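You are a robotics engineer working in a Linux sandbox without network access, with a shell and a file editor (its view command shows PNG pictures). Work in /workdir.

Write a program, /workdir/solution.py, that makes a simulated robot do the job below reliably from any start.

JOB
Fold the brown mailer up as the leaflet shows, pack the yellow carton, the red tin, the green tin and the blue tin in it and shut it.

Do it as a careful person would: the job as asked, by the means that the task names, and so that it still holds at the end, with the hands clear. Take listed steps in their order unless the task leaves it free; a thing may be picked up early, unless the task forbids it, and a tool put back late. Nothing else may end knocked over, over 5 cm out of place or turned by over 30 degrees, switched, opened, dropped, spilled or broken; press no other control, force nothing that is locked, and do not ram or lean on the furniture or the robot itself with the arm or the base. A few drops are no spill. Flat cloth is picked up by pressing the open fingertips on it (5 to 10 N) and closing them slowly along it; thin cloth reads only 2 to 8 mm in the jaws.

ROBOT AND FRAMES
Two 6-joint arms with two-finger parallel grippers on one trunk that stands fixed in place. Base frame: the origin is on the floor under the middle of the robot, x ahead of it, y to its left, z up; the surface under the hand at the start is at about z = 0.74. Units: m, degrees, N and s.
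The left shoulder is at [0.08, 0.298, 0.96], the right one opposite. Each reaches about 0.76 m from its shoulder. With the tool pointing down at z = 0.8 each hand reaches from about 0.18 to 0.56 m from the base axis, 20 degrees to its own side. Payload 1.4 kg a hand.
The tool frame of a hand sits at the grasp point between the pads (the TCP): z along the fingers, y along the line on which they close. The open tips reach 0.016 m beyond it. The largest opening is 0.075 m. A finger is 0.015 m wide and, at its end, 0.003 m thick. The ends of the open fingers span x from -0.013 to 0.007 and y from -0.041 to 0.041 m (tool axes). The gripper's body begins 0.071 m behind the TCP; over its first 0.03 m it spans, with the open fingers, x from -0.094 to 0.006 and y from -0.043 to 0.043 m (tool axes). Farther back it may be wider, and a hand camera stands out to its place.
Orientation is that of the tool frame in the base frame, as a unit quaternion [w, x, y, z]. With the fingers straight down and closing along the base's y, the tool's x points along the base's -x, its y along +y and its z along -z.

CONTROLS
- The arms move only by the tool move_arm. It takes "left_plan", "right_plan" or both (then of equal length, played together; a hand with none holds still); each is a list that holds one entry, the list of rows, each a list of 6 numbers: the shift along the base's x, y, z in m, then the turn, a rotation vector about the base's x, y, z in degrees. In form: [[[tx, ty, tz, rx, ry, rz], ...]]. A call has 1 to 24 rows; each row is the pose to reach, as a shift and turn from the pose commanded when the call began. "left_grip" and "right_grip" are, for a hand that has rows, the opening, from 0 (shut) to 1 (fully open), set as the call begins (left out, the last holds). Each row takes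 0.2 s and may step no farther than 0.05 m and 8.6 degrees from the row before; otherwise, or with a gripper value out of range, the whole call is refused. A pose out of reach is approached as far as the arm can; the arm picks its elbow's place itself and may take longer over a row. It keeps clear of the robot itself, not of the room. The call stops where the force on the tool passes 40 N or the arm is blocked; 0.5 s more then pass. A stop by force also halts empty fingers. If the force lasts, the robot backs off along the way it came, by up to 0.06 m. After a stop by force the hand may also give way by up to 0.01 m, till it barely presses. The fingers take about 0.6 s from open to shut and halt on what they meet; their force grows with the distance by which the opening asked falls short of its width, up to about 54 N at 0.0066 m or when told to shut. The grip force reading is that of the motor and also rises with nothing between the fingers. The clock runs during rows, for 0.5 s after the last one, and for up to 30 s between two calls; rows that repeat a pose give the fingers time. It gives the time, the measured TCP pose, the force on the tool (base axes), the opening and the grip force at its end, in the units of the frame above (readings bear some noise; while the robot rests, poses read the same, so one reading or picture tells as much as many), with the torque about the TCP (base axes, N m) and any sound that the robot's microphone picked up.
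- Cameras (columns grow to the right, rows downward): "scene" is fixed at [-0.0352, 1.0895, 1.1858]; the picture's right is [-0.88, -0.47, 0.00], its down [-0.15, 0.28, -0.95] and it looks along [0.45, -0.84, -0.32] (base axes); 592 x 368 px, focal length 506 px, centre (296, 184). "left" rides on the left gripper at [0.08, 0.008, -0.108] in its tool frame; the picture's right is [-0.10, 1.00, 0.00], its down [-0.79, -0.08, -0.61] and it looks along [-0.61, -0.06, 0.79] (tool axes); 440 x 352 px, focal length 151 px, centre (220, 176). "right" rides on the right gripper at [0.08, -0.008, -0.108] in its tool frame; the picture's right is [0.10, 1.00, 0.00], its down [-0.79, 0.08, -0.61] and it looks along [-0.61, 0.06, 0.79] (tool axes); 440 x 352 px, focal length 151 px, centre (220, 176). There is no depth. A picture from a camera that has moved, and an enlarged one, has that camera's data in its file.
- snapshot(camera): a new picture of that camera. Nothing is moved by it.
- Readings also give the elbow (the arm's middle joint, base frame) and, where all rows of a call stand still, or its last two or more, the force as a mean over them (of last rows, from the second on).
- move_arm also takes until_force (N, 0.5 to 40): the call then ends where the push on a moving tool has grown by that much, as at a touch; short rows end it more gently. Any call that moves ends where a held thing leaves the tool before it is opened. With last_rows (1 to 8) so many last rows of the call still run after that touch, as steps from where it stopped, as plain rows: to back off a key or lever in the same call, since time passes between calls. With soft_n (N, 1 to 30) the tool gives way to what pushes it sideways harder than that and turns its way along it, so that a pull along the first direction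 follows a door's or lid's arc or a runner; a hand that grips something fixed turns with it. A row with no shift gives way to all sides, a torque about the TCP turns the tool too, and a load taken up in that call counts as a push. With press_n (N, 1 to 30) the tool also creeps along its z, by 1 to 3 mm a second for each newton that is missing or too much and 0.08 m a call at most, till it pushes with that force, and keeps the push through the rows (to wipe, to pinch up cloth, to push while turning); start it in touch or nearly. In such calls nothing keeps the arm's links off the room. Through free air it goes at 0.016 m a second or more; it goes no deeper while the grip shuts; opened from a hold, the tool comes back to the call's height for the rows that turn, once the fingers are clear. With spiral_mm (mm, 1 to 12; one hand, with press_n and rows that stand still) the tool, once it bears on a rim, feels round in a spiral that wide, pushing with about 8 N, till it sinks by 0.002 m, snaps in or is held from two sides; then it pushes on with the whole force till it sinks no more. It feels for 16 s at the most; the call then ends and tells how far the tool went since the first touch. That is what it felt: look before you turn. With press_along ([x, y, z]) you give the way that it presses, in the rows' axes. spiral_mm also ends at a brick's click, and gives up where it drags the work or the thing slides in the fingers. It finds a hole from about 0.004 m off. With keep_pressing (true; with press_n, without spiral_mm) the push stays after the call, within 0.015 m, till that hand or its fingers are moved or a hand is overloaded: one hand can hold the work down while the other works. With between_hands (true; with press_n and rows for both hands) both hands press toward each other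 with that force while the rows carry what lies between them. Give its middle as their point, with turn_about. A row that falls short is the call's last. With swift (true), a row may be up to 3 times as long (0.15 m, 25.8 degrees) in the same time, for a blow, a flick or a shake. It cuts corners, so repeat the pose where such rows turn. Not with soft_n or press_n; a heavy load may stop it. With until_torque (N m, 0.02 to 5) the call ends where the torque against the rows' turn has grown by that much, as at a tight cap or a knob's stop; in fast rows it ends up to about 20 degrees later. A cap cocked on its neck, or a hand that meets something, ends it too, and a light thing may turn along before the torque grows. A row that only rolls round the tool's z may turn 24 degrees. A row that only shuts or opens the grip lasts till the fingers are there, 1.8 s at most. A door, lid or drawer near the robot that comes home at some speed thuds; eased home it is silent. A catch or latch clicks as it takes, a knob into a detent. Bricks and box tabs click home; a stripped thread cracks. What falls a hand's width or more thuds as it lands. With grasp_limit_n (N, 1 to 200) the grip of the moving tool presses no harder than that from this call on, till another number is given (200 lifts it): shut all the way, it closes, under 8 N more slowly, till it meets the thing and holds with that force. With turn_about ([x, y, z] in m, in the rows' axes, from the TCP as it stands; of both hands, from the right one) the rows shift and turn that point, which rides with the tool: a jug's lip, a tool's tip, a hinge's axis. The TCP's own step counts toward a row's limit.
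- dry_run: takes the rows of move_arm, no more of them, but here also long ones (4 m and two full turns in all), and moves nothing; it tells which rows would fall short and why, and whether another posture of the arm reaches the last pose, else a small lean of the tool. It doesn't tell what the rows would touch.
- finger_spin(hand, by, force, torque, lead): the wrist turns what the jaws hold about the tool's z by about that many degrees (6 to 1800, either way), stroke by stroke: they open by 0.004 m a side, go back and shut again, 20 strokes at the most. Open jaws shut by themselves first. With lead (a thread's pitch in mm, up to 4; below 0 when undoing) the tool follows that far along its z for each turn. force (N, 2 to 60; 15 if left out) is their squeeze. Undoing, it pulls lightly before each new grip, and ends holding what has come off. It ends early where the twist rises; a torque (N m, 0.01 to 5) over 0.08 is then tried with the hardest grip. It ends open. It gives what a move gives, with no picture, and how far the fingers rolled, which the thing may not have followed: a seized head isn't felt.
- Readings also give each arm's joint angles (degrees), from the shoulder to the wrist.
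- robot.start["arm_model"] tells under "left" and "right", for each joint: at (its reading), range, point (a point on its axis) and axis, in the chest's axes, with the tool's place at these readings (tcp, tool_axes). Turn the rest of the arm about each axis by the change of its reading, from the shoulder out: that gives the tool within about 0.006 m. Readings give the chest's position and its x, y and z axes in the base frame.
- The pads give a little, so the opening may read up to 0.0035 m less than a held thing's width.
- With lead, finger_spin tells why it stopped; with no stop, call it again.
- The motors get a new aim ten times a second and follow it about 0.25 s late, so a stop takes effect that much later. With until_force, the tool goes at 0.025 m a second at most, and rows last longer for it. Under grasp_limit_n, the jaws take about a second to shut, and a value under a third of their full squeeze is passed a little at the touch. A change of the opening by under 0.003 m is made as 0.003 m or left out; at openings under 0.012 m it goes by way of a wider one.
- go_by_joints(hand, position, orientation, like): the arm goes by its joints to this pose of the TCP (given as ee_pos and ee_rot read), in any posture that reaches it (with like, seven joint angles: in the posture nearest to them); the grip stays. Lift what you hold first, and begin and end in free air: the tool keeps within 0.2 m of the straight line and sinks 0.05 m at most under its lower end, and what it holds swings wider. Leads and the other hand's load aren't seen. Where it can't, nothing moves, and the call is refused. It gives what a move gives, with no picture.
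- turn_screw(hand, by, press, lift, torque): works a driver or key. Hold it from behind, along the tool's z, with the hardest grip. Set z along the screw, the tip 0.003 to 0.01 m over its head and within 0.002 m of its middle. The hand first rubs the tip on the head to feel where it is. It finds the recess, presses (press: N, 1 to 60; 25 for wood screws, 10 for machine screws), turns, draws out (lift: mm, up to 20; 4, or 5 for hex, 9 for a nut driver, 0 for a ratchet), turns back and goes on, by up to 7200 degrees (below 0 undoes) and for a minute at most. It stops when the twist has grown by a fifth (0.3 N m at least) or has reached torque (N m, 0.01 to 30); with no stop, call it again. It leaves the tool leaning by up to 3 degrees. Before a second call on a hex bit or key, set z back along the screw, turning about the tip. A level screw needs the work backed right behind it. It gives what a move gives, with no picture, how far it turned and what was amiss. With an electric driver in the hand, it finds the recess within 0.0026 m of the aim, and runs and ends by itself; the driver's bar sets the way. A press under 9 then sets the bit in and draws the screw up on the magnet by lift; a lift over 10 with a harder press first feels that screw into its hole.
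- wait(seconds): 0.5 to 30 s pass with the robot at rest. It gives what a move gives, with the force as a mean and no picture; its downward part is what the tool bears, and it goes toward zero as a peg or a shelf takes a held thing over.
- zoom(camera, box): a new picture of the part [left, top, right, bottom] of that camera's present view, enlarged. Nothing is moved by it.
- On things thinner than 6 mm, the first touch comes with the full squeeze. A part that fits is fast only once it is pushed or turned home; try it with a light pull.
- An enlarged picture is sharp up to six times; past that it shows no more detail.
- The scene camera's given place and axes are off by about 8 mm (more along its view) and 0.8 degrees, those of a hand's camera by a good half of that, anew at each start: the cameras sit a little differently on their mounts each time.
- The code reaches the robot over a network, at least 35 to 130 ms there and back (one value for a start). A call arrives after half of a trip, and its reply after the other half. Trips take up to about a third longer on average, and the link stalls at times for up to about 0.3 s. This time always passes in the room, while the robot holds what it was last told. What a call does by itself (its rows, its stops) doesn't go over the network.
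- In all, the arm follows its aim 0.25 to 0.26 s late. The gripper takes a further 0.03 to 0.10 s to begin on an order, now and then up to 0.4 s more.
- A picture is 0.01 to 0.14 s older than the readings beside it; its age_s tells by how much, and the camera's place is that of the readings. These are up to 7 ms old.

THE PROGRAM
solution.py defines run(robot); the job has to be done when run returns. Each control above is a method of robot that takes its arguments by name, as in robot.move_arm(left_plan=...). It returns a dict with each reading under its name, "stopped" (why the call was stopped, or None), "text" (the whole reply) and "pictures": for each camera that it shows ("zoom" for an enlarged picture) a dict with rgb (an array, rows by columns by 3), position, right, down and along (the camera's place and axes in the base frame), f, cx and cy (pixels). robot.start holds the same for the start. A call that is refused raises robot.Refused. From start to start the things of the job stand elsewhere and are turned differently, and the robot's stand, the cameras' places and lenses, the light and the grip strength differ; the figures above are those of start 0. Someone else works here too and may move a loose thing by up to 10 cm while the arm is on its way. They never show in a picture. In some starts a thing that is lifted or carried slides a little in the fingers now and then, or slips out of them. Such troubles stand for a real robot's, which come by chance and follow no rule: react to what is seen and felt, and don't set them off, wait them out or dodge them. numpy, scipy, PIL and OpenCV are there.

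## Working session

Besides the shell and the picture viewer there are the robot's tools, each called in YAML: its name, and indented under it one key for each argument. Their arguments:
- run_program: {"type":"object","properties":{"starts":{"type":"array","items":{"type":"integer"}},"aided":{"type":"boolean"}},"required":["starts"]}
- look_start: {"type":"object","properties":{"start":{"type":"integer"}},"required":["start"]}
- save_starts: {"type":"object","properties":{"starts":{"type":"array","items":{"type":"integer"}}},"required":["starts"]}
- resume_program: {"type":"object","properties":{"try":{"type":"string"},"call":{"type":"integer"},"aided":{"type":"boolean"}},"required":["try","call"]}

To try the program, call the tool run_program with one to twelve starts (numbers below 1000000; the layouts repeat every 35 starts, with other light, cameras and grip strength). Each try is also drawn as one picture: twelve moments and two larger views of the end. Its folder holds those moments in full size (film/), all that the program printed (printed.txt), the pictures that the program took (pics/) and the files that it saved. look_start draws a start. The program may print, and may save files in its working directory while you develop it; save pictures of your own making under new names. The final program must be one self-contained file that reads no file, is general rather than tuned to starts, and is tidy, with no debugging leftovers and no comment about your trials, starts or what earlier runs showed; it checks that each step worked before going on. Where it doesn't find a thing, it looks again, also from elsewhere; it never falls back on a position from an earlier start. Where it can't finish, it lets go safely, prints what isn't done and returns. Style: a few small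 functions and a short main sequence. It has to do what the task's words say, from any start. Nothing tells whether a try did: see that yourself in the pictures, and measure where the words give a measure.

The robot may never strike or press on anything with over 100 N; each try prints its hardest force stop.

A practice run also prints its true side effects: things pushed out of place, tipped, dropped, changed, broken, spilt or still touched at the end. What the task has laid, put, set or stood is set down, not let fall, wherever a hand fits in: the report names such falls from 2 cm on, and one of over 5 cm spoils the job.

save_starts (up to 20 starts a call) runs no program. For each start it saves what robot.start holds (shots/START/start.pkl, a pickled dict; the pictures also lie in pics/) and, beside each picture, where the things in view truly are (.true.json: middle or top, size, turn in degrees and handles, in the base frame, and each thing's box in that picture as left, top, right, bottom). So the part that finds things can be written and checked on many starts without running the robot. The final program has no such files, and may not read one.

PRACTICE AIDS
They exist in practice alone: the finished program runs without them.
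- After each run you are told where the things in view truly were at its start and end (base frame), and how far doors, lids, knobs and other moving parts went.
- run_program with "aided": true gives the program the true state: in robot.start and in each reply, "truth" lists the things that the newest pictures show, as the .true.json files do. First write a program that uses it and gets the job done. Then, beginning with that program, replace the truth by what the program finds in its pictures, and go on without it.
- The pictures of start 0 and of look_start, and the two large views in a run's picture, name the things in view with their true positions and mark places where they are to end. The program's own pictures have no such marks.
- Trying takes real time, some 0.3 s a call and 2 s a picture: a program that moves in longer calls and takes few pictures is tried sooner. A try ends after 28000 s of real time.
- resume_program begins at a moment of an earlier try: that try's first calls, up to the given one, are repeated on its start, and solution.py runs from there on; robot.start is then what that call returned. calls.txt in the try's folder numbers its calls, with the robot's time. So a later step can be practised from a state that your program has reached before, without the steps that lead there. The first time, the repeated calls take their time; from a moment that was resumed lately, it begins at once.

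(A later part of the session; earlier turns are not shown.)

```bash
cd /workdir && cat src/40_arm.py src/50_cell.py
```

```text
# ---------------------------------------------------------------- one arm: its true pose and the room it takes

TIP, TIP_HALF = np.array([-0.001, 0, 0.016]), np.array([0.008, 0.003, 0])
FULL_GAP = 0.075
SOFTNESS = np.array([0.12, 0.14, 0.22, 2.6, 2.8, 2.5])  # degrees that a joint gives way for each N m
LEAST_ELBOW = 34  # a straighter arm strays from its way
MOST_LEAD = np.array([0.7, 0.8, 1.0, 4.5, 4.5, 3.0])


def finger_balls():
    """Balls (x, y, z, radius) that fill one finger, with its pad on y = 0."""
    balls = []
    for up, thick, wide in [(2, 4, 13), (6, 4, 17), (10, 4, 20), (15, 5, 25), (20, 5, 29), (26, 6, 34), (33, 8, 40),
                            (42, 12, 48), (53, 17, 60), (68, 22, 95)]:
        count = int(np.ceil((wide - thick) / max(thick, 5))) + 1
        balls += [(x, max(thick / 2 - 1, 0), 16 - up, thick / 2) for x in np.linspace(6 - thick / 2, 6 - wide + thick / 2, count)]
    return np.array(balls) / 1000


FINGER = finger_balls()
HAND = np.array([(x, y, -76, 14) for x in (-8, -32, -56, -80) for y in (-26, 0, 26)]
                + [(-44, 0, z, 31) for z in (-105, -135, -165)] + [(-80, 0, -100, 16), (90, 0, -120, 22)]
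                + [(x, 0, -120, 11) for x in (0, 20, 40, 60)]) / 1000


def hand_balls(gap):
    finger = FINGER + [0, gap / 2, 0, 0]
    return np.vstack([finger, finger * [1, -1, 1, 1], HAND])


class Arm:
    """The motors' readings of an arm, and the corrections that turn them into its true pose."""

    def __init__(self, name, start):
        self.name, self.side = name, SIDE[name]
        self.read(start)
        self.slacken()
        self.command = self.reading
        self.mount = inv(self.reading) @ stated_pose(start['pictures'][name])
        self.eye = self.mount
        self.errors = np.zeros(18)
        self.load = np.zeros((0, 4))

    def slacken(self):
        """Aim at where the arm is, with no push."""
        self.goal, self.lead, self.push, self.push_at = self.q, np.zeros(6), np.zeros(3), TIP

    def read(self, reply):
        w, x, y, z = reply[self.name + '_ee_rot']
        self.reading = pose(reply[self.name + '_ee_pos'], Rotation.from_quat([x, y, z, w]).as_matrix())
        self.q = inverse(self.side, self.reading)
        self.gap = reply[self.name + '_finger_gap']
        self.force = np.array(reply[self.name + '_wrist_force'])

    def ends(self, errors):
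        """Corrections at the shoulder and at the hand."""
        shoulder = pose([0.06, 0.3 * self.side, 0.96])
        return shoulder @ small(errors[6:12]) @ inv(shoulder), small(errors[12:]) @ self.mount @ inv(self.eye)

    def tool_at(self, q, errors=None):
        errors = self.errors if errors is None else errors
        base, hand = self.ends(errors)
        return base @ forward(self.side, q + errors[:6])[0] @ hand

    def joints_for(self, tools):
        base, hand = self.ends(self.errors)
        return inverse(self.side, inv(base) @ tools @ inv(hand)) - self.errors[:6]

    @property
    def tool(self):
        return self.tool_at(self.q)

    @property
    def aim(self):
        return self.tool_at(self.goal)

    @property
    def tip(self):
        return apply(self.tool, TIP)

    @property
    def camera(self):
        return self.tool @ self.eye

    @property
    def parked(self):
        return pose([0.27, 0.35 * self.side - 0.04, 0.98], rot(Z, -55 * self.side) @ DOWN)

    def parked_balls(self):
        return coarse(self.balls(self.joints_for(self.parked)))

    def commands(self, q):
        """Poses to ask for, so that the soft joints stand at q while the hand exerts its push."""
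        points = forward(self.side, q[:, None] + np.eye(7, 6) * 0.01)[0] @ np.r_[self.push_at, 1]
        torques = (points[:, :6, :3] - points[:, 6:, :3]) @ self.push / np.radians(0.01)
        q = q + self.lead + SOFTNESS * torques
        return forward(self.side, q + np.maximum(LEAST_ELBOW - q[:, 2:3], 0) * [0, -0.49, 1, -0.51, 0, 0])[0]

    def balls(self, q, gap=None):
        """Centres and radii of balls that fill the hand and the arm at joint angles q."""
        tools, joints = self.tool_at(q), forward(self.side, q + self.errors[:6])[1]
        hand = np.vstack([hand_balls(self.gap if gap is None else gap), self.load])
        centres = [hand[:, :3] @ np.swapaxes(tools[..., :3, :3], -1, -2) + tools[..., None, :3, 3]]
        radii = [hand[:, 3]]
        for i, (count, radius) in enumerate([(4, 0.042), (7, 0.037), (2, 0.035)]):
            share = np.linspace(0 if i else 0.3, 1, count, endpoint=False)[:, None]
            centres.append(joints[..., i, None, :] * (1 - share) + joints[..., i + 1, None, :] * share)
            radii.append([radius] * count)
        motor = unit(np.cross(joints[..., 3, :] - joints[..., 2, :], arm_plane(self.side, q[..., 0])[1]))
        centres.append((joints[..., 3, :] + 0.052 * motor)[..., None, :])
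        return np.concatenate(centres, -2), np.concatenate(radii + [[0.038]])


def box_distance(points, low, high):
    return np.linalg.norm(np.maximum(np.maximum(np.array(low) - points, points - np.array(high)), 0), axis=-1)


def ball_gaps(first, second):
    """Least gap between each posture's balls and a second, fixed set of balls."""
    (centres, radii), (others, sizes) = first, second
    square = dot(centres, centres)[..., None] + dot(others, others) - 2 * centres @ others.T
    return (np.sqrt(np.maximum(square, 0)) - sizes - radii[:, None]).min((-1, -2))


def coarse(balls):
    """The same balls without most of the small ones in the fingers."""
    centres, radii = balls
    keep = (radii > 0.005) | (np.arange(len(radii)) % 4 == 0)
    return centres[..., keep, :], np.maximum(radii[keep], 0.006)


# ---------------------------------------------------------------- both arms in the room

class Cell:
    """The robot and what it knows of the table."""

    def __init__(self, robot):
        self.robot = robot
        self.arms = {name: Arm(name, robot.start) for name in SIDE}
        self.tints, self.scene = {}, None
        self.mailer, self.leaflet, self.table, self.items = None, None, (0, 1), {}
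        self.loose, self.locked, self.clicks, self.variety = set(), set(), 0, 0
        self.random = np.random.default_rng(0)

    def other(self, arm):
        return self.arms[OTHER[arm.name]]

    def borne(self, points, margin=0.01):
        return (points[..., 0] > self.table[0] + margin) & (points[..., 0] < self.table[1] - margin)

    def room_at(self, points):
        """Distance from the points to the robot's plate and post, the wall and the leaflet."""
        x, y, z = np.moveaxis(apply(inv(self.leaflet), points), -1, 0)
        face = (z * LEAFLET_LEAN - x * LEAFLET_HEIGHT) / np.hypot(LEAFLET_LEAN, LEAFLET_HEIGHT)
        return np.min([box_distance(points, (-0.08, -0.44, 0.8), (0.16, 0.44, 0.86)) - 0.02,
                       box_distance(points, (-0.08, -0.03, 0.8), (-0.01, 0.03, 2)) - 0.02, self.table[1] - points[..., 0],
                       np.max([face, -y, y - LEAFLET_WIDTH, z - LEAFLET_HEIGHT], 0) - 0.005], 0)

    def fixed_gaps(self, balls):
        """Least gap of each posture to the room and the goods."""
        centres, radii = balls
        gaps = self.room_at(centres)
        for item in self.items.values():
            gaps = np.minimum(gaps, item.distance(centres))
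        return (gaps - radii).min(-1)

    def gaps(self, arm, q, gap=None):
        """Least gap of each posture to anything, the table, the mailer and the other arm included."""
        centres, radii = balls = arm.balls(q, gap)
        other = self.other(arm)
        gaps = np.minimum(centres[..., 2] - TABLE, self.mailer.clearance(centres)) - radii
        return np.min([gaps.min(-1), self.fixed_gaps(balls), 2 * camera_room(q),
                       ball_gaps(coarse(balls), coarse(other.balls(other.q))) - 0.01], 0)

    def play(self, postures, grip=None, **options):
        """Send each arm's postures as rows. Tells whether all of them ran."""
        arms = list(postures)
        rows = np.stack([arm.commands(postures[arm]) for arm in arms], 1)
        steps = in_steps([[arm.command for arm in arms], *rows], 0.048, 8.3)
        if grip is not None:
            options |= {arm.name + '_grip': min(grip / FULL_GAP, 1) for arm in arms}
        for part in np.split(steps, range(24, len(steps), 24)):
            plans = {arm.name + '_plan': [[offset(arm.command, row).tolist() for row in part[:, i]]] for i, arm in enumerate(arms)}
            reply = self.robot.move_arm(**plans, **options)
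            self.clicks += str(reply.get('heard')).count('click')
            for arm in self.arms.values():
                arm.read(reply)
            short = [arm for arm in self.arms.values() if reply['stopped'] or f'{arm.name} hand out of reach' in reply['text']]
            for arm, last in zip(arms, part[-1]):
                arm.command, arm.goal = last, postures[arm][-1]
            for arm in short:
                arm.command = arm.reading
                if arm in arms or not arm.push.any():
                    arm.slacken()
            for arm in short:
                if arm.push.any():
                    self.play({arm: np.array([arm.goal] * 2)})
            if any(word in (reply['stopped'] or '') for word in ('limit', 'blocked')):
                raise Failed('a hand bumped into something')
            if short:
                return False
        return True

    def follow_both(self, ways, pace=0.008, rest=0, **options):
        """Move tools through true poses on straight lines, by pace a row."""
        rows = in_steps([[arm.aim for arm in ways], *zip(*ways.values())], pace, min(pace * 800, 7))
        rows = np.concatenate([rows] + [rows[-1:]] * rest)
        return self.play({arm: arm.joints_for(rows[:, i]) for i, arm in enumerate(ways)}, **options)

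    def follow(self, arm, tools, **options):
        return self.follow_both({arm: tools}, **options)

    def make_up(self, arm, ways=1, most=1.0):
        """Lead the soft joints by what they stay behind their aim, in these ways. Returns how far that is (m)."""
        miss = offset(arm.tool, arm.aim) * ways
        arm.lead = arm.lead + arm.joints_for(shifted(arm.tool, miss)) - arm.q
        arm.lead = arm.lead / max(np.abs(arm.lead / MOST_LEAD).max() / most, 1)
        return np.linalg.norm(miss[:3])

    def settle(self, arm, within=0.001):
        for _ in range(3):
            if distance(arm.aim, arm.tool)[0] < within:
                break
            self.make_up(arm, most=0.6)
            self.follow(arm, [arm.aim], rest=1)

    def shove(self, arm, tools, most=1.0, lag=0.03, **options):
        """Follow poses against a springy load, which may hold the tool back by the lag at most."""
        for tool in tools:
            if not self.follow(arm, [tool], **options):
                self.follow(arm, [tool], **options)
            if self.make_up(arm, most=most) > lag:
                raise Failed('the card does not give way')

    def route(self, arm, goal, gap=None, room=0.02):
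        """Postures that lead to the goal posture clear of everything, or None."""
        start = arm.q
        near = np.minimum(self.gaps(arm, np.array([start, goal]), gap) - 0.002, room)

        def line(a, b):
            return np.linspace(a, b, int(np.abs(b - a).max() / 1.5) + 2)

        def free(a, b):
            q = line(a, b)
            need = np.min([near[i] + 0.001 * np.abs(q - end).max(1) for i, end in enumerate((start, goal))], 0)
            return all((self.gaps(arm, q[i::3], gap) >= np.minimum(need[i::3], room)).all() for i in range(min(3, len(q))))

        above = [arm.joints_for(moved(arm.tool_at(q), rise * Z)) for rise in (0.035, 0.07) for q in (start, goal)]
        corners = search_route(start, goal, free, above, self.random)
        return corners and np.vstack([line(a, b)[1:] for a, b in zip(corners, corners[1:])])

    def travel(self, arm, tool, grip=None):
        """Bring the tool to a true pose through free air."""
        goal = arm.joints_for(tool)
        for _ in range(3):
            joints = self.route(arm, goal, None if grip is None else max(grip, arm.gap))
            if joints is None:
                break
            arm.slacken()
            arrived = self.play({arm: np.vstack([joints[2::3], goal, goal])}, grip)
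            if not within(arm.command, arm.reading, 0.008, 2.2):
                arm.command = arm.reading
            elif arrived:
                return
        raise Failed(f'the {arm.name} hand finds no free way')

    def park(self, arm):
        """Bring a hand out of the other one's way."""
        if not within(arm.tool, arm.parked, 0.02, 5):
            self.travel(arm, arm.parked)

    def look_at(self, arm, points, eye):
        """Bring a hand's camera about to this place, with as many of these points in view as may be."""
        turns = self.random.uniform([-130, -45, -45], [130, 30, 45], (8000, 3))
        R, eyes = Rotation.from_euler('zyx', turns, degrees=True).as_matrix() @ DOWN, self.random.normal(eye, 0.035, (8000, 3))
        tools = pose(eyes - R @ arm.eye[:3, 3], R)
        joints, (right, down, ahead, _) = arm.joints_for(tools), np.moveaxis(inv(tools @ arm.eye) @ np.insert(points, 3, 1, 1).T, 1, 0)
        seen = (np.abs(right) < 1.3 * ahead) & (down > -1.05 * ahead) & (down < -0.12 * ahead)
        cost = 30 * np.linalg.norm(eyes - eye, axis=1) + 0.01 * np.linalg.norm(joints - arm.q, axis=1) - 10 * seen.mean(1)
        best = np.argsort(cost)[joint_room(joints)[np.argsort(cost)] > 8][:400]
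        best = best[self.gaps(arm, joints[best]) > 0.03][:40]
        if len(best):
            hidden = [(self.mailer.hits(eyes[i], points) < 0.95).any(1).mean() for i in best]
            self.travel(arm, tools[best[np.argmin(cost[best] + 10 * np.array(hidden))]])

    def scene_view(self):
        """An enlarged picture of the mailer from the scene camera."""
        box = self.scene.box_round(self.mailer.point('back', 0, 0, 0) + 0.05 * Z, 0.7)
        return View(self.robot.zoom(camera='scene', box=box)['pictures']['zoom'], self.tints['scene'], self.scene.camera, (0.3, 0.03))

    def look(self, spans=()):
        """Learn the mailer's place and loose creases anew, some of them within these spans. Tells whether it is all as it seems."""
        views = [self.view(arm) for arm in self.arms.values()] + [self.scene_view()]
        seen = fit_mailer(views, match_silhouette(views, self.mailer, dict(spans)), {name: 5 if name in spans else 3 for name in self.loose})
        if table_share(views, seen) > 0.06:
            return False
        self.mailer = seen
        for name, (arm, view) in itertools.product(self.items, zip(self.arms.values(), views)):
            item, miss = find_item(view, name)
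            if miss < 0.007 and distance(item.place, self.items[name].place)[0] > 0.025:
                self.spot(arm, view, name)
        return True

    def spot(self, arm, view, name):
        """Learn an item's place from a hand's view, enlarged round it. Tells whether it is there."""
        item, miss = find_item(view, name)
        if miss < 0.025:
            item, miss = find_item(self.view(arm, view.box_round(item.place[:3, 3] + 0.01 * Z, 0.18)), name)
        if miss < 0.0035:
            self.items[name] = item
        return miss < 0.0035

    def inspect(self, spans=()):
        """Look the mailer over from both sides; where it is not as expected, from other places too."""
        self.loose |= set(spans)
        for height in (0.3, 0.36, 0.26):
            for arm in sorted(self.arms.values(), key=lambda arm: -arm.tip[2]):
                self.look_at(arm, self.mailer.rim()[::25], self.mailer.place[:3, 3] + [0.04 * arm.side - 0.05, 0.28 * arm.side, height])
            if self.look(spans):
                return
            spans = {name: (-30, 120) for name in HINGES if name in self.loose}
        raise Failed('the mailer is not as it should be')

    def view(self, arm, box=None, doubt=(2, 0.3)):
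        if box is None:
            picture = self.robot.snapshot(camera=arm.name)['pictures'][arm.name]
        else:
            picture = self.robot.zoom(camera=arm.name, box=[int(b) for b in box])['pictures']['zoom']
        return View(picture, self.tints[arm.name], arm.camera, doubt)


def search_route(start, goal, free, hints, random):
    """Corners of a free way between two postures: two trees grow, to the hints and then at random, till they meet."""
    if free(start, goal):
        return [start, goal]
    trees = [[[start]], [[goal]]]
    for turn in range(600):
        grown, facing = trees[turn % 2], trees[1 - turn % 2]
        aim = start + random.random() * (goal - start) + random.normal(0, 1, 6) * [25, 25, 25, 25, 20, 30]
        aim = np.clip(aim - [0, 15, 0, 0, 0, 0], JOINT_RANGE[:, 0] + [5, 5, 8, 5, 20, 5], JOINT_RANGE[:, 1] - 5)
        branch = min(grown, key=lambda way: np.linalg.norm(way[-1] - aim))
        step = branch[-1] + (aim - branch[-1]) * min(1, random.choice([8, 25, 50]) / np.linalg.norm(aim - branch[-1]))
        if turn < len(hints) and joint_room(hints[turn]) > 3:
            branch, step = grown[-1], hints[turn]
        if not free(branch[-1], step):
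            continue
        grown.append(branch + [step])
        meeting = min(facing, key=lambda way: np.linalg.norm(way[-1] - step))
        if free(step, meeting[-1]):
            corners = (grown[-1] + meeting[::-1])[::1 - 2 * (turn % 2)]
            short = [0]
            while short[-1] < len(corners) - 1:
                short.append(next(j for j in range(len(corners) - 1, short[-1], -1)
                                  if j == short[-1] + 1 or free(corners[short[-1]], corners[j])))
            return [corners[i] for i in short]
    return None
```

```bash
cd /workdir && cat src/10_geometry.py src/75_goods.py
```

```text
import copy
import itertools
from functools import partial

import cv2
import numpy as np
from scipy.ndimage import map_coordinates
from scipy.optimize import least_squares
from scipy.spatial.transform import Rotation

SIDE = {'left': 1, 'right': -1}
OTHER = {'left': 'right', 'right': 'left'}
TABLE = 0.74
X, Y, Z = np.eye(3)


class Failed(Exception):
    """A step could not be done."""


# ---------------------------------------------------------------- geometry

def unit(v):
    v = np.asarray(v, float)
    return v / np.maximum(np.linalg.norm(v, axis=-1, keepdims=True), 1e-12)


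def dot(a, b):
    return (a * b).sum(-1)


def sind(deg):
    return np.sin(np.radians(deg))


def cosd(deg):
    return np.cos(np.radians(deg))


def angle(y, x):
    return np.degrees(np.arctan2(y, x))


def rot(axis, deg):
    return Rotation.from_rotvec(unit(axis) * np.radians(deg)).as_matrix()


def rotvec(R):
    return Rotation.from_matrix(R).as_rotvec(degrees=True)


def pose(p=(0, 0, 0), R=np.eye(3)):
    p, R = np.asarray(p, float), np.asarray(R, float)
    T = np.zeros(np.broadcast_shapes(p.shape[:-1], R.shape[:-2]) + (4, 4))
    T[..., :3, :3], T[..., :3, 3], T[..., 3, 3] = R, p, 1
    return T


def small(x):
    """A pose from a shift in mm and a rotation vector in degrees."""
    return pose(np.asarray(x[:3]) / 1000, cv2.Rodrigues(np.radians(np.asarray(x[3:6], float)))[0])


def inv(T):
    R = np.swapaxes(T[..., :3, :3], -1, -2)
    return pose(-(R @ T[..., :3, 3:])[..., 0], R)


def apply(T, points):
    return np.asarray(points, float) @ T[:3, :3].T + T[:3, 3]


def turn_about(point, axis, deg):
    R = cv2.Rodrigues(unit(axis) * np.radians(deg))[0]
    return pose(point - R @ point, R)


def offset(A, B):
    """Shift (m) and turn (degrees) that lead from pose A to pose B."""
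    return np.r_[B[:3, 3] - A[:3, 3], rotvec(B[:3, :3] @ A[:3, :3].T)]


def shifted(A, step):
    return pose(A[:3, 3] + step[:3], cv2.Rodrigues(np.radians(step[3:]))[0] @ A[:3, :3])


def distance(A, B):
    step = offset(A, B)
    return np.linalg.norm(step[:3]), np.linalg.norm(step[3:])


def within(A, B, shift, turn):
    return np.less(distance(A, B), (shift, turn)).all()


def moved(poses, shift):
    return pose(shift) @ poses


def blend(A, B, share):
    return shifted(A, offset(A, B) * share)


def in_steps(rows, shift, turn):
    """Rows of poses (one for each hand) that lead from the first of these rows through the others in short steps."""
    steps = []
    for last, row in zip(rows, rows[1:]):
        count = int(np.max([np.divide(distance(A, B), (shift, turn)) for A, B in zip(last, row)])) + 1
        steps += [[blend(A, B, (i + 1) / count) for A, B in zip(last, row)] for i in range(count)]
    return np.array(steps)


def on_table(x, y, yaw):
    return pose([x, y, TABLE], rot(Z, yaw))


def axes(z, x_hint):
    z = unit(z)
    x = unit(x_hint - z * dot(z, x_hint)[..., None])
    return np.stack([x, np.cross(z, x), z], -1)


def leaning(lean, toward, spin=0):
    """Fingers down, with the hand leaning toward a compass angle; without spin, one finger lies over the other."""
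    back = cosd(toward) * X + sind(toward) * Y
    return axes(-sind(lean) * back - cosd(lean) * Z, np.cross(Z, back)) @ rot(Z, spin)


DOWN = axes(-Z, -X)


# ---------------------------------------------------------------- arm kinematics

UPPER_ARM, FOREARM, FOREARM_BEND, WRIST_LINK = 0.264, 0.2522, 13.78, 0.074
WRIST = np.array([-0.0441, 0, -0.1665])
JOINT_RANGE = np.array([[-148, 173], [-88, 118], [37, 175], [-88, 88], [2, 178], [-118, 118]], float)


def arm_plane(side, swing):
    heading = -side * swing[..., None]
    return cosd(heading) * X + sind(heading) * Y, cosd(heading) * Y - sind(heading) * X


def forward(side, q):
    """Tool pose, and shoulder, elbow, wrist joint and wrist centre, for joint angles q."""
    out, across = arm_plane(side, q[..., 0])
    pitch = np.cumsum(q[..., 1:4], -1) - [0, FOREARM_BEND, 0]
    links = [sind(pitch[..., i, None]) * out + cosd(pitch[..., i, None]) * Z for i in range(3)]
    joints = [np.array([0.06, 0.3 * side, 0.96]) + 0.02 * out]
    for link, length in zip(links, (UPPER_ARM, FOREARM, WRIST_LINK)):
        joints.append(joints[-1] + length * link)
    z = sind(q[..., 4, None]) * links[2] - side * cosd(q[..., 4, None]) * across
    level = np.cross(across, links[2])
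    R = axes(z, cosd(q[..., 5, None]) * level - side * sind(q[..., 5, None]) * np.cross(z, level))
    return pose(joints[-1] - R @ WRIST, R), np.stack(joints, -2)


def inverse(side, T):
    """Joint angles for tool poses T; out of reach shows as an elbow angle below its range."""
    x, z = T[..., :3, 0], T[..., :3, 2]
    wrist = T[..., :3, 3] + T[..., :3, :3] @ WRIST - [0.06, 0.3 * side, 0.96]
    swing = -side * angle(wrist[..., 1], wrist[..., 0])
    out, across = arm_plane(side, np.asarray(swing))
    link = unit(z - across * dot(z, across)[..., None])
    level = np.cross(across, link)
    joint = wrist - WRIST_LINK * link - 0.02 * out
    bend = (dot(joint, joint) - UPPER_ARM ** 2 - FOREARM ** 2) / (2 * UPPER_ARM * FOREARM)
    elbow = np.degrees(np.arccos(np.clip(bend, -1, 1)))
    lift = angle(dot(joint, out), joint[..., 2]) - angle(FOREARM * sind(elbow), UPPER_ARM + FOREARM * cosd(elbow))
    elbow = elbow + FOREARM_BEND
    pitch = angle(dot(link, out), link[..., 2]) % 360
    return np.stack([swing, lift, elbow, pitch - lift - elbow, angle(dot(z, link), -side * dot(z, across)),
                     angle(-side * dot(x, np.cross(z, level)), dot(x, level))], -1)


def camera_room(q):
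    """The gap between the hand's camera and the upper arm."""
    tool, joints = forward(1, q)
    camera, upper = (tool @ [0.09, 0, -0.12, 1])[..., :3] - joints[..., 0, :], unit(joints[..., 1, :] - joints[..., 0, :])
    return np.linalg.norm(camera - upper * np.clip(dot(camera, upper), 0, UPPER_ARM)[..., None], axis=-1) - 0.065


def joint_room(q):
    """Degrees left to the nearest joint limit, or till the hand's camera meets the arm."""
    return np.minimum(np.minimum(q - JOINT_RANGE[:, 0], JOINT_RANGE[:, 1] - q).min(-1), 300 * camera_room(q))


# ---------------------------------------------------------------- moving the goods

PAD = np.array([-0.001, 0, 0.008])
LOOKOUTS = np.array([(0.4, 0.33, 0), (0.36, 0.55, 0), (0.55, 0.25, 0), (0.3, 0.1, 0)]) + TABLE * Z
PACKED = {'yellow carton': (-0.008, -0.058), 'red tin': (0.02, 0.025), 'green tin': (-0.027, 0.055), 'blue tin': (-0.027, -0.004)}


def ring(middle, radius):
    return middle + radius * np.c_[COMPASS, np.zeros(len(COMPASS))]


def locate(cell, names, first=None):
    """Find items in a hand's picture; failing that, look from other places."""
    arms, missing = sorted(cell.arms.values(), key=lambda arm: arm is not first), list(names)
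    for arm, lookout in [(arm, None) for arm in arms] + [(arm, at) for at in LOOKOUTS for arm in arms]:
        if lookout is not None:
            cell.park(cell.other(arm))
            cell.look_at(arm, ring(lookout * [1, arm.side, 1], 0.2), lookout * [0.7, arm.side, 1] + 0.36 * Z)
        view = cell.view(arm)
        missing = [name for name in missing if not cell.spot(arm, view, name)]
        if not missing:
            return
    raise Failed(f'the {missing[0]} is nowhere to be seen')


def grasp_ways(cell, arm, item, hold, places, gap, rolls, start=None):
    """The best way down to the item at one of these places (pairs of cost and pose), however it may be turned there."""
    spins, ways = pose(R=[rot(Z, spin) for spin in range(0, 360, 15 if item.round else 180)]), []
    for roll, (cost, place) in itertools.product(rolls, places):
        tools = place @ spins @ turn_about(-np.sign(roll) * item.size[1] / 2 * Y, X, roll) @ hold
        swings = np.abs(arm.joints_for(tools) - arm.joints_for(tools if start is None else start)).max(1)
        ways += [(cost + abs(roll) / 4 + max(swing - 60, 0) / 60, [moved(tool, rise * Z) for rise in (0.075, 0.04, 0)])
                 for tool, swing in zip(tools, swings)]
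    return rank(cell, arm, ways, [cell.mailer] * 3, gap, ignored=flat_panels([cell.mailer]), beside=cell.other(arm).parked_balls())


def plan_move(cell, name, targets):
    """The strokes that take an item and that put it at one of the targets; both None where there is no way."""
    item, plans = cell.items.pop(name), []
    for pitch, cost in {0: 0, -12: 0.2, -24: 0.5, -33: 1, -42: 1.5, 12: 1, 24: 2}.items():
        R = rot(Y, pitch) @ DOWN
        hold = pose((0.014 + abs(pitch) / 18000) * Z - R @ PAD, R)
        for arm in cell.arms.values():
            if not plans or max(plan[0] for plan in plans) < 23.5 - cost:
                plans += [(take.score + put.score - cost, take, put)
                          for take in grasp_ways(cell, arm, item, hold, [(0, item.place)], item.size[1] + 0.02, (0, -10, 10))
                          for put in grasp_ways(cell, arm, item, hold, targets, item.size[1], (0, -7, 7, -14, 14), take.tools[0])]
    cell.items[name] = item
    return max(plans, key=lambda plan: plan[0], default=[None] * 3)[1:]


def nudge_ways(cell, name):
    """Ways to slide an item toward the middle of a hand's reach, with the shut fingertips on its top."""
    item, strokes = cell.items.pop(name), []
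    foot, shifts = item.place[:3, 3], ring(0, 0.06)[::2]
    room = [other.distance(foot + shifts) for other in cell.items.values()] + [cell.mailer.clearance(foot + shifts), cell.room_at(foot + shifts)]
    for arm in cell.arms.values():
        costs = 100 * np.linalg.norm((foot + shifts - [0.38, 0.3 * arm.side, TABLE]) * [1, 0.5, 1], axis=1) + 200 * np.maximum(0.045 - np.min(room, 0), 0)
        ways = []
        for i, pitch, heading, cost in choices(dict(enumerate(costs)), near(-12, 12, 4, 0.3), near(0, 20, 3, 0)):
            tool = touch(rot(Z, heading) @ rot(Y, pitch) @ DOWN, foot + item.size * Z, Z)
            ways.append((cost, [moved(tool, shift) for shift in (0.035 * Z, 0 * Z, shifts[i], shifts[i] + 0.035 * Z)]))
        strokes += rank(cell, arm, ways, [cell.mailer] * 4, beside=cell.other(arm).parked_balls())
    cell.items[name] = item
    return strokes


def nudge(cell, name):
    """Slide an item that no grasp reaches a little nearer."""
    stroke, planned = max(nudge_ways(cell, name), key=lambda way: way.score, default=None), cell.items[name].place
    if stroke is None:
        raise Failed(f'the {name} is out of reach')
    cell.park(cell.other(stroke.arm))
    cell.travel(stroke.arm, stroke.tools[0], 0)
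    locate(cell, [name], stroke.arm)
    if within(planned, cell.items[name].place, 0.008, 181) and within(stroke.arm.tool, stroke.tools[0], 0.02, 10):
        cell.follow(stroke.arm, [moved(stroke.tools[1], 0.008 * Z)], rest=1)
        cell.settle(stroke.arm)
        stroke.arm.push = -5 * Z
        cell.follow(stroke.arm, stroke.tools[1:2], pace=0.004, rest=1)
        cell.follow(stroke.arm, stroke.tools[2:3], pace=0.005, rest=1)
        let_go(cell, stroke.arm, 0.04 * Z)
        locate(cell, [name], stroke.arm)


def lower(cell, arm, tool):
    """Come straight down to a pose. Tells whether the hand got there."""
    try:
        cell.follow(arm, [moved(tool, 0.026 * Z)], pace=0.012, rest=1)
        cell.settle(arm)
        if not cell.follow(arm, [moved(tool, 0.006 * Z)], pace=0.006, rest=1) or distance(arm.tool, arm.aim)[0] > 0.007:
            return False
        cell.make_up(arm, most=0.5)
        return cell.follow(arm, [tool], pace=0.004, rest=1)
    except Failed:
        return False


def take_item(cell, name, targets):
    """Grasp an item where it now lies and lift it. Returns the stroke that puts it down, or None if that failed."""
    take, put = plan_move(cell, name, targets)
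    if take is None:
        return nudge(cell, name)
    arm, planned = take.arm, cell.items[name]
    cell.park(cell.other(arm))
    cell.travel(arm, take.tools[0], planned.size[1] + 0.022)
    cell.follow(arm, take.tools[1:2], pace=0.012, rest=1)
    locate(cell, [name], arm)
    item = cell.items[name]
    turn = 0 if item.round else (offset(planned.place, item.place)[5] + 90) % 180 - 90
    if distance(planned.place, item.place)[0] > 0.012 or abs(turn) > 10 or not within(arm.tool, take.tools[1], 0.02, 10):
        return None
    tool = pose(item.place[:3, 3], rot(Z, turn)) @ moved(take.tools[2], -planned.place[:3, 3])
    cell.follow(arm, [moved(tool, 0.04 * Z)])
    if lower(cell, arm, tool):
        cell.follow(arm, [tool], grip=0, rest=5, grasp_limit_n=20)
        if holds(arm, item):
            del cell.items[name]
            arm.load = np.array([[*apply(inv(tool) @ item.place, item.size * [x, 0, 0.5]), 0.022] for x in (-0.25, 0.25)])
            cell.follow(arm, [moved(tool, 0.06 * Z)], pace=0.012)
            return put
    release(cell, arm, item)
    return None


def holds(arm, item):
    return abs(arm.gap - item.size[1] + 0.001) < 0.004


def release(cell, arm, item):
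    cell.follow(arm, [arm.aim], grip=item.size[1] + 0.007, rest=3, grasp_limit_n=200)
    arm.load = np.zeros((0, 4))
    cell.follow(arm, [moved(arm.aim, 0.075 * Z)], pace=0.012)


def back_off(cell):
    """Set down what a hand holds, and take the hands back from whatever they are at."""
    for arm in cell.arms.values():
        if len(arm.load):
            lower(cell, arm, moved(arm.tool, (TABLE + 0.008 - arm.tip[2]) * Z))
            arm.load = np.zeros((0, 4))
        if cell.gaps(arm, arm.q[None])[0] < 0.02:
            withdraw(cell, arm)


def move_item(cell, name, targets, arrived):
    """Bring an item to one of the targets, till it is seen at a point that counts as arrived."""
    for _ in range(8):
        item = cell.items[name]
        try:
            put = take_item(cell, name, targets)
            if put is None:
                continue
            cell.travel(put.arm, put.tools[0])
            if holds(put.arm, item):
                lower(cell, put.arm, moved(put.tools[2], -0.001 * Z))
            release(cell, put.arm, item)
            cell.look_at(put.arm, ring(apply(put.tools[2], PAD), 0.036), put.tools[2][:3, 3] + [-0.04, 0, 0.22])
            locate(cell, [name], put.arm)
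        except Failed:
            back_off(cell)
            locate(cell, [name])
        if arrived(cell.items[name].place[:3, 3]):
            return
    raise Failed(f'the {name} could not be put in its place')


def clear_away(cell, shapes):
    """Set aside the goods that the mailer would meet as it goes through these shapes. Tells whether there were any."""
    def in_the_way(points, margin):
        room = np.array([shape.clearance(points) for shape in shapes])
        return (room.min(0) < np.minimum(room[0] - 0.004, margin - 0.02)) | (room[-1] < margin)

    names = [name for name, item in cell.items.items() if in_the_way(item.place[:3, 3], 0.08)]
    for name in names:
        spots = np.array([(x, y, TABLE) for x in np.arange(0.26, 0.52, 0.04) for y in np.arange(-0.64, 0.62, 0.04)])
        room = [cell.items[other].distance(spots) for other in cell.items.keys() - {name}] + [shapes[0].clearance(spots), cell.room_at(spots)]
        spots = spots[cell.borne(spots, 0.05) & (np.min(room, 0) > 0.07) & ~in_the_way(spots, 0.1) & (np.abs(spots[:, 1] + 0.08) > 0.41)]
        costs = 10 * np.linalg.norm(spots - cell.items[name].place[:3, 3], axis=1) + 10 * np.abs(spots[:, 0] - 0.36)
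        move_item(cell, name, [(costs[i] - costs.min(), on_table(*spots[i, :2], yaw)) for i in np.argsort(costs)[:4]
                               for yaw in ((0,) if cell.items[name].round else (0, 45, 90, 135))], lambda point: not in_the_way(point, 0.08))
    return bool(names)


def inside(mailer, point):
    return PANELS['base'].beyond(apply(inv(mailer.place), point)) < -0.015


def spots_inside(cell, name):
    """Free places for an item in the box, as near as may be to the one that leaves room for the others."""
    steps, (length, width, _) = np.arange(-40, 41) * 0.003, GOODS[name]
    spots = np.array(sorted(itertools.product(steps, steps, [CARD]), key=np.linalg.norm)) + [*PACKED[name], 0]
    ends = spots + np.array([1, -1])[:, None, None] * (length - width) / 2 * X
    room = [other.distance(apply(cell.mailer.place, ends)) for other in cell.items.values() if other.name != name]
    spots = spots[((np.min(room, 0) > width / 2 + 0.002) & (np.abs(ends) < [0.034, 0.062, 1]).all(-1)).all(0)][:30:6]
    if not len(spots):
        raise Failed(f'there is no room in the box for the {name}')
    return [(1200 * np.linalg.norm(spot - spots[0]), cell.mailer.place @ pose(spot)) for spot in spots]


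def not_packed(cell):
    """The goods that neither hand sees in the box."""
    missing, middle = list(GOODS), cell.mailer.place[:3, 3]
    for arm in sorted(cell.arms.values(), key=lambda arm: np.linalg.norm(arm.tip - middle)):
        if missing:
            cell.park(cell.other(arm))
            cell.look_at(arm, ring(middle, 0.06), middle + [-0.03, 0.03 * arm.side, 0.25])
            view = cell.view(arm)
            found = {name: find_item(view, name) for name in missing}
            missing = [name for name, (item, miss) in found.items() if miss > 0.025 or not inside(cell.mailer, item.place[:3, 3])]
    return missing
```

```bash
cd /workdir && cat dev/harness.py dev/res.py dev/mk.sh dev/lib.py dev/full.py dev/pk.py dev/e1.py dev/point.py
```

```text
import pickle, time, traceback, os, sys
np.set_printoptions(precision=1, suppress=True, linewidth=200)
LOG = []
T0 = time.time()
say, NOTES, BRIEF = print, open('notes.txt', 'w'), []
def print(*a, flush=True):
    line = ' '.join(map(str, a)); NOTES.write(line + '\n'); NOTES.flush()
    if '!!!' in line or line.startswith(('Stopped', 'Traceback', '   STOP', 'The ')): BRIEF.append(line.strip()[:(1500 if 'Trace' in line else 90)])
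TRUE_NAMES = {'front wall': 'front', 'back wall': 'back', 'lid': 'lid'}
for _s in SIDE:
    TRUE_NAMES.update({_s + ' front ear': _s + ' front ear', _s + ' back ear': _s + ' back ear', _s + ' lid wing': _s + ' wing',
                       _s + ' outer wall': _s + ' outer', _s + ' wall top': _s + ' top', _s + ' inner wall': _s + ' inner'})
def short(n): return ''.join(w[0] for w in n.split()).upper() if ' ' in n else n
def true_angles(truth):
    return {TRUE_NAMES.get(t['name'][13:], 'tuck'): t['now'] for t in truth or [] if 'now' in t}
def xyyaw(T): return np.array([T[0, 3] * 1000, T[1, 3] * 1000, angle(T[1, 0], T[0, 0])])
def fmt(a, least=1.5): return ' '.join(f'{short(k)}={v:.0f}' for k, v in a.items() if abs(v) > least)
def true_place(truth):
    m = [t for t in truth or [] if t['name'] == 'brown mailer']
    return (np.array([m[0]['centre'][0] * 1000, m[0]['centre'][1] * 1000, (m[0]['yaw'] + 270) % 360 - 180, m[0]['centre'][2] * 1000, m[0]['tilt']])) if m else None
def callers(n=3, skip=2):
    f = sys._getframe(skip); names = []
    while f and len(names) < n:
        if f.f_code.co_name not in ('follow', 'follow_both', 'play', 'call') and not f.f_code.co_name.startswith(('<', '_')): names.append(f.f_code.co_name)
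        f = f.f_back
    return '<'.join(names)
class Spy:
    def __init__(self, robot):
        self._r, self.start, self.Refused, self.n, self.cell, self.truth, self.waited = robot, robot.start, robot.Refused, 0, None, None, 0
    def __getattr__(self, name):
        def call(**kw):
            t = time.time(); r = getattr(self._r, name)(**kw); self.n += 1; self.waited += time.time() - t
            if r.get('pictures'): self.truth = r.get('truth')
            c = self.cell
            for line in r['text'].split('\n'):
                if any(w in line for w in ('click', 'thud', 'crack', 'sound', 'heard')): print('   SOUND', self.n, line, callers())
                if 'out of reach' in line and not r['stopped']: print('   REACH', self.n, line[:170], callers())
            if r['stopped']: print('   STOP', self.n, r['stopped'][:130], callers())
            e = dict(n=self.n, name=name, kw=kw, r={k: v for k, v in r.items() if k not in ('pictures', 'text')})
            if c is not None and r.get('pictures') and c.mailer is not None:
                e['pic'] = [{k: v for k, v in p.items() if k != 'rgb'} for p in r['pictures'].values()][0]
                e['cams'] = {h: a.camera for h, a in c.arms.items()} | {'scene': c.scene.camera}
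                e['mailer'] = (c.mailer.place, dict(c.mailer.angles)); e['q'] = {h: a.q for h, a in c.arms.items()}
            LOG.append(e)
            return r
        return call
def state_of(cell):
    scene = {k: v for k, v in cell.scene.__dict__.items() if k not in ('rgb', 'warmth', 'tone')}; scene['card'] = scene['card'].astype(np.int8)
    return dict(arms={h: dict(a.__dict__) for h, a in cell.arms.items()}, n=cell.robot.n, mailer=(cell.mailer.place, cell.mailer.angles),
                scene=scene, items={k: dict(v.__dict__) for k, v in cell.items.items()},
                rest={k: v for k, v in cell.__dict__.items() if k not in ('robot', 'arms', 'scene', 'mailer', 'items')})
def mark(cell, name):
    pickle.dump(state_of(cell), open(f'state_{cell.robot.n}.pkl', 'wb')); print(f'== {cell.robot.n} {name}  (real {time.time() - T0:.0f}, waited {cell.robot.waited:.0f})', flush=True)
def restore(spy, path):
    s = pickle.load(open(path, 'rb')); cell = Cell.__new__(Cell); cell.locked, cell.clicks = set(), 0; cell.__dict__.update(s['rest']); cell.robot = spy; spy.n = s['n']
    def make(cls, d):
        o = cls.__new__(cls); o.__dict__.update(d); return o
    cell.arms = {h: make(Arm, d) for h, d in s['arms'].items()}; cell.scene = make(View, s['scene']); cell.mailer = Mailer(*s['mailer'])
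    cell.items = {k: make(Item, d) for k, d in s['items'].items()}; spy.cell = cell
    return cell
def recent_truth(k=3):
    t = {}
    for e in LOG[-k:]:
        if 'pic' in e: t.update({x['name']: x for x in e['r'].get('truth') or []})
    return list(t.values())
def peek(cell, tag, p=None, width=0.42):
    s = cell.scene; p = cell.mailer.place[:3, 3] + [0, 0, 0.05] if p is None else p
    u, v = s.project(p); w = s.f * width / apply(inv(s.camera), p)[2] / 2; h = w * 368 / 592
    u = np.clip(u, w, 592 - w); v = np.clip(v, h, 368 - h)
    cell.robot.zoom(camera='scene', box=[int(u - w), int(v - h), int(u + w), int(v + h)]); t = cell.robot.truth
    print(f'   [{cell.robot.n}] {tag}: {true_place(t)} {fmt(true_angles(t))}')
def wrap(owner, name):
    def deco(f):
        old = getattr(owner, name) if owner else globals()[name]
        def _new(*a, **k): return f(old, *a, **k)
        setattr(owner, name, _new) if owner else globals().__setitem__(name, _new)
    return deco
@wrap(Cell, 'play')
def _(old, self, postures, grip=None, **o):
    try:
        return old(self, postures, grip, **o)
    finally:
        with open('trace.txt', 'a') as t:
            for a in postures:
                tip = apply(inv(self.mailer.place), a.tip) * 1000
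                t.write(f'{self.robot.n} {a.name[0]} n{len(postures[a])} tip{tip} miss{offset(a.aim, a.tool)[:3] * 1000} F{a.force} gap {a.gap * 1000:.1f} lead{a.lead} {callers()}\n')
@wrap(Cell, '__init__')
def _(old, self, robot):
    old(self, robot); robot.cell = self
SHARE = [0]
@wrap(None, 'table_share')
def _(old, views, m):
    SHARE[0] = old(views, m)
    if SHARE[0] > 0.06: print(f'   poor fit {SHARE[0]:.3f}', xyyaw(m.place), fmt(m.angles))
    return SHARE[0]
@wrap(Cell, 'look')
def _(old, self, changes=()):
    was = {k: i.place for k, i in self.items.items()}
    v = old(self, changes)
    for k, i in self.items.items():
        if i.place is not was[k]: print('   item seen elsewhere', k, xyyaw(was[k]), xyyaw(i.place))
    pass; M = self.mailer; t = recent_truth(); ta = true_angles(t); tp = true_place(t)
    ang = ' '.join(f'{short(k)}={a:.0f}' + (f'({ta[k]:.0f})' if k in ta else '') for k, a in M.angles.items()
                   if (k in (changes or {}) or k in ta and abs(a - ta[k]) > 3.5 or not ta and changes and k in self.loose))
    print(f'   [{self.robot.n}] {callers(2)} {xyyaw(M.place)} err {None if tp is None else xyyaw(M.place) - tp[:3]} n{getattr(M, "agree", 0)} s{SHARE[0]:.3f} {ang}')
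    return v
@wrap(Fold, 'do')
def _(old, self, cell, s, h):
    mark(cell, f'{self.what} {s.arm.name} {s.score:.0f}' + (f'/{h.score:.0f}' if h else ''))
    ok = old(self, cell, s, h)
    if not ok or isinstance(self, Latch) and cell.clicks < 2: print('   !!! NOT DONE', self.what, cell.robot.n)
    return ok
@wrap(None, 'withdraw')
def _(old, cell, arm):
    print('   !!! withdraw', arm.name, repr(sys.exc_info()[1])); return old(cell, arm)
@wrap(None, 'bring')
def _(old, cell, goal):
    mark(cell, f'bring {xyyaw(goal)}'); return old(cell, goal)
@wrap(None, 'rehearse')
def _(old, cell, folds, place):
    n = old(cell, folds, place)
    if n < len(folds): print('   rehearsal', xyyaw(place), 'fails at', folds[n].what)
    return n
@wrap(None, 'move_item')
def _(old, cell, name, targets, arrived):
    mark(cell, f'move {name} {xyyaw(cell.items[name].place)} -> {xyyaw(targets[0][1]) if targets else None}'); return old(cell, name, targets, arrived)
@wrap(None, 'back_off')
def _(old, cell):
    print('   !!! back_off', cell.robot.n, repr(sys.exc_info()[1])); return old(cell)
@wrap(None, 'not_packed')
def _(old, cell):
    m = old(cell); print('   !!! not packed' if m else '   all packed', m); return m
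@wrap(None, 'plan_move')
def _(old, cell, name, targets):
    take, put = old(cell, name, targets); print(*((f'   plan {take.arm.name} {take.score:.0f} {put.score:.0f}', take.tools[0][:3, 2], put.tools[0][:3, 2]) if take else ['   !!! no plan'])); return take, put
@wrap(None, 'locate')
def _(old, cell, names, first=None):
    n = cell.robot.n; old(cell, names, first); t = {x['name']: x for x in recent_truth(cell.robot.n - n)}
    print(f'   [{cell.robot.n}] located', *[f'{k} {xyyaw(cell.items[k].place)}' + (f' err {(cell.items[k].place[:2, 3] - t[k]["centre"][:2]) * 1000} z {t[k]["centre"][2]:.3f} tilt {t[k].get("tilt")}' if k in t else '') for k in names])
@wrap(None, 'lower')
def _(old, cell, arm, tool):
    ok = old(cell, arm, tool)
    if not ok: print('   !!! lower failed', cell.robot.n, offset(arm.tool, tool)[:3] * 1000)
    return ok
@wrap(None, 'learn_arms')
def _(old, cell):
    ok = old(cell); print('   learnt', len(ok), cell.robot.n, xyyaw(cell.mailer.place), *[f'\n     {a.errors} {(a.eye - a.mount)[:3, 3] * 1000}' for a in cell.arms.values()]); return ok
@wrap(None, 'eye_by_fingertips')
def _(old, cell, arm):
    e = old(cell, arm); print('   eye', arm.name, cell.robot.n, None if e is None else (e - arm.mount[:3, 3]) * 1000); return e
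@wrap(None, 'calibrate')
def _(old, cell):
    old(cell); mark(cell, f'calibrated leaflet {xyyaw(cell.leaflet)} table {np.array(cell.table) * 1000}')
main = run
def run(robot):
    spy = Spy(robot)
    try:
        experiment(spy)
    except Exception:
        print(traceback.format_exc(limit=-6))
    finally:
        print(f'== end {spy.n} real {time.time() - T0:.0f} waited {spy.waited:.0f} cpu {time.process_time():.0f}')
        say(*BRIEF[-8:], f'end {spy.n} real {time.time() - T0:.0f} cpu {time.process_time():.0f}', sep='\n')
        pickle.dump(LOG, open('log.pkl', 'wb'))
def resume(spy):
    import glob
    for p in sorted(glob.glob('/workdir/dev/points/*.pkl')):
        key, path = pickle.load(open(p, 'rb')); pic = list(spy.start['pictures'].values())[0]
        if np.allclose(key, [*pic['position'], pic['f'], pic['cx'], pic['cy']], atol=1e-4):
            cell = restore(spy, path); print('== resumed', path); return cell
    raise Exception('no point')
def tail(n=3):
    NOTES.flush(); BRIEF.clear()
def step(what): return [f for f in END_WALLS + SIDE_WALLS + FLAPS + LID if f.what == what][0]
def once(cell, fold):
    plan = fold.plan(cell)
    if plan is None: print('   !!! no plan', fold.what); return False
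    return fold.do(cell, *plan[1:])
#!/bin/bash
cd /workdir; cat src/[1-8]*.py dev/harness.py dev/res.py $(for e in "$@"; do echo dev/$e.py; done) > solution.py; python3 -m py_compile solution.py
import glob,pickle,json,sys,os
for f in sorted(glob.glob('/workdir/src/*.py')): exec(open(f).read())
from PIL import Image
np.set_printoptions(precision=2,suppress=True,linewidth=200)
def rundir(run):
    return sorted(glob.glob('/workdir/runs/*'))[-1] if run=='last' else sorted(glob.glob('/workdir/runs/'+run+'*'))[0]
def load(run='last'):
    return pickle.load(open(rundir(run)+'/log.pkl','rb'))
def shot(s):
    d=pickle.load(open(f'/workdir/shots/{s}/start.pkl','rb')); T={}
    for c in ('scene','left','right'):
        for t in json.load(open(f'/workdir/shots/{s}/pics/000_{c}.true.json'))['things']: T[t['name']]=t
    return d,T
def xyyaw(T): return np.array([T[0,3]*1000,T[1,3]*1000,angle(T[1,0],T[0,0])])
def why_not(cell, arm, ways, shapes, gap=0, touched=(), ignored=(), beside=None, count=1, depth=0.03, top=6):
    cost, tools = (np.array(column) for column in zip(*ways)); joints = arm.joints_for(tools); reach = joint_room(joints).min(1)
    keep=np.nonzero(reach>3)[0][:1500]; print(len(ways),'ways',len(keep),'in reach; best reach',reach.max())
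    if not len(keep):
        i=reach.argmax(); print(joints[i]); return []
    cats={}
    for step,shape in enumerate(shapes):
        centres, radii = balls = arm.balls(joints[keep, step], np.broadcast_to(gap,len(shapes))[step])
        back = np.r_[np.tile(TIP[2] - FINGER[:, 2], 2), np.ones(len(radii) - 2 * len(FINGER))]
        g={'fixed':cell.fixed_gaps(balls),'table':(centres[..., 2] - TABLE - radii)[:, back > 0.03].min(1) * 2}
        for n in PANELS:
            if n in ignored: continue
            m=back>depth if n in touched else back>-1
            g[n]=(shape.clearance(centres[:,m],[n])-radii[m]).min(1)
        if beside is not None: g['beside']=(ball_gaps(coarse(balls), beside) - 0.014) / 2
        for k,v in g.items(): cats[k,step]=v
    keys=list(cats); A=np.array([cats[k] for k in keys])*1000
    for j in np.argsort(-A.min(0))[:top]:
        o=np.argsort(A[:,j])[:4]; print(keep[j],'cost',cost[keep[j]],'reach %.0f'%reach[keep[j]],tools[keep[j],0,:3,2],tools[keep[j],0,:3,0],[(keys[i],round(A[i,j],1)) for i in o])
    return []
def state(run,n):
    s=pickle.load(open(f'{rundir(run)}/state_{n}.pkl','rb')); cell=Cell.__new__(Cell); cell.locked,cell.clicks=set(),0; cell.__dict__.update(s['rest'])
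    def make(cls,d):
        o=cls.__new__(cls); o.__dict__.update(d); return o
    cell.arms={h:make(Arm,d) for h,d in s['arms'].items()}; cell.scene=make(View,s['scene']); cell.mailer=Mailer(*s['mailer'])
    cell.items={k:make(Item,d) for k,d in s['items'].items()}
    return cell
def fmt(a): return ' '.join(f'{k}={v:.0f}' for k,v in a.items() if abs(v)>1.5)
def experiment(spy):
    main(spy)
@wrap(Cell, 'shove')
def _(old, self, *a, **k):
    old(self, *a, **k); who = callers(1, 3)
    if who in PEEK: peek(self, 'peek ' + who)
@wrap(Cell, 'follow')
def _(old, self, *a, **k):
    r = old(self, *a, **k); who = sys._getframe(2).f_code.co_name
    if who in PEEK_FOLLOW: peek(self, f'peek {who} gap {a[0].gap * 1000:.1f}')
    return r
@wrap(None, 'let_go')
def _(old, cell, *a, **k):
    old(cell, *a, **k)
    if callers(1, 3) == 'roll_side': peek(cell, 'after roll_side')
PEEK, PEEK_FOLLOW = ('raise_side', 'roll_side', 'shut_lid'), ('squeeze_side',)
PEEK, PEEK_FOLLOW = ('shut_lid', 'raise_side', 'squeeze_flap'), ()
def experiment(spy):
    cell = resume(spy)
    if spy.n == 751: once(cell, step('raise the left side'))
    else:
        shut(cell); spy.wait(seconds=30); peek(cell, 'later')
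import pickle,sys,os,glob
for f in glob.glob('/workdir/dev/points/*'): os.remove(f)
for a in sys.argv[1:]:
    run,n=a.split(':'); n=int(n); pic=[e for e in pickle.load(open(f'/workdir/runs/{run}/log.pkl','rb')) if e['n']==n][0]['pic']
    assert os.path.exists(f'/workdir/runs/{run}/state_{n}.pkl')
    pickle.dump(([*pic['position'],pic['f'],pic['cx'],pic['cy']],f'/workdir/runs/{run}/state_{n}.pkl'),open(f'/workdir/dev/points/{run}_{n}.pkl','wb'))
```

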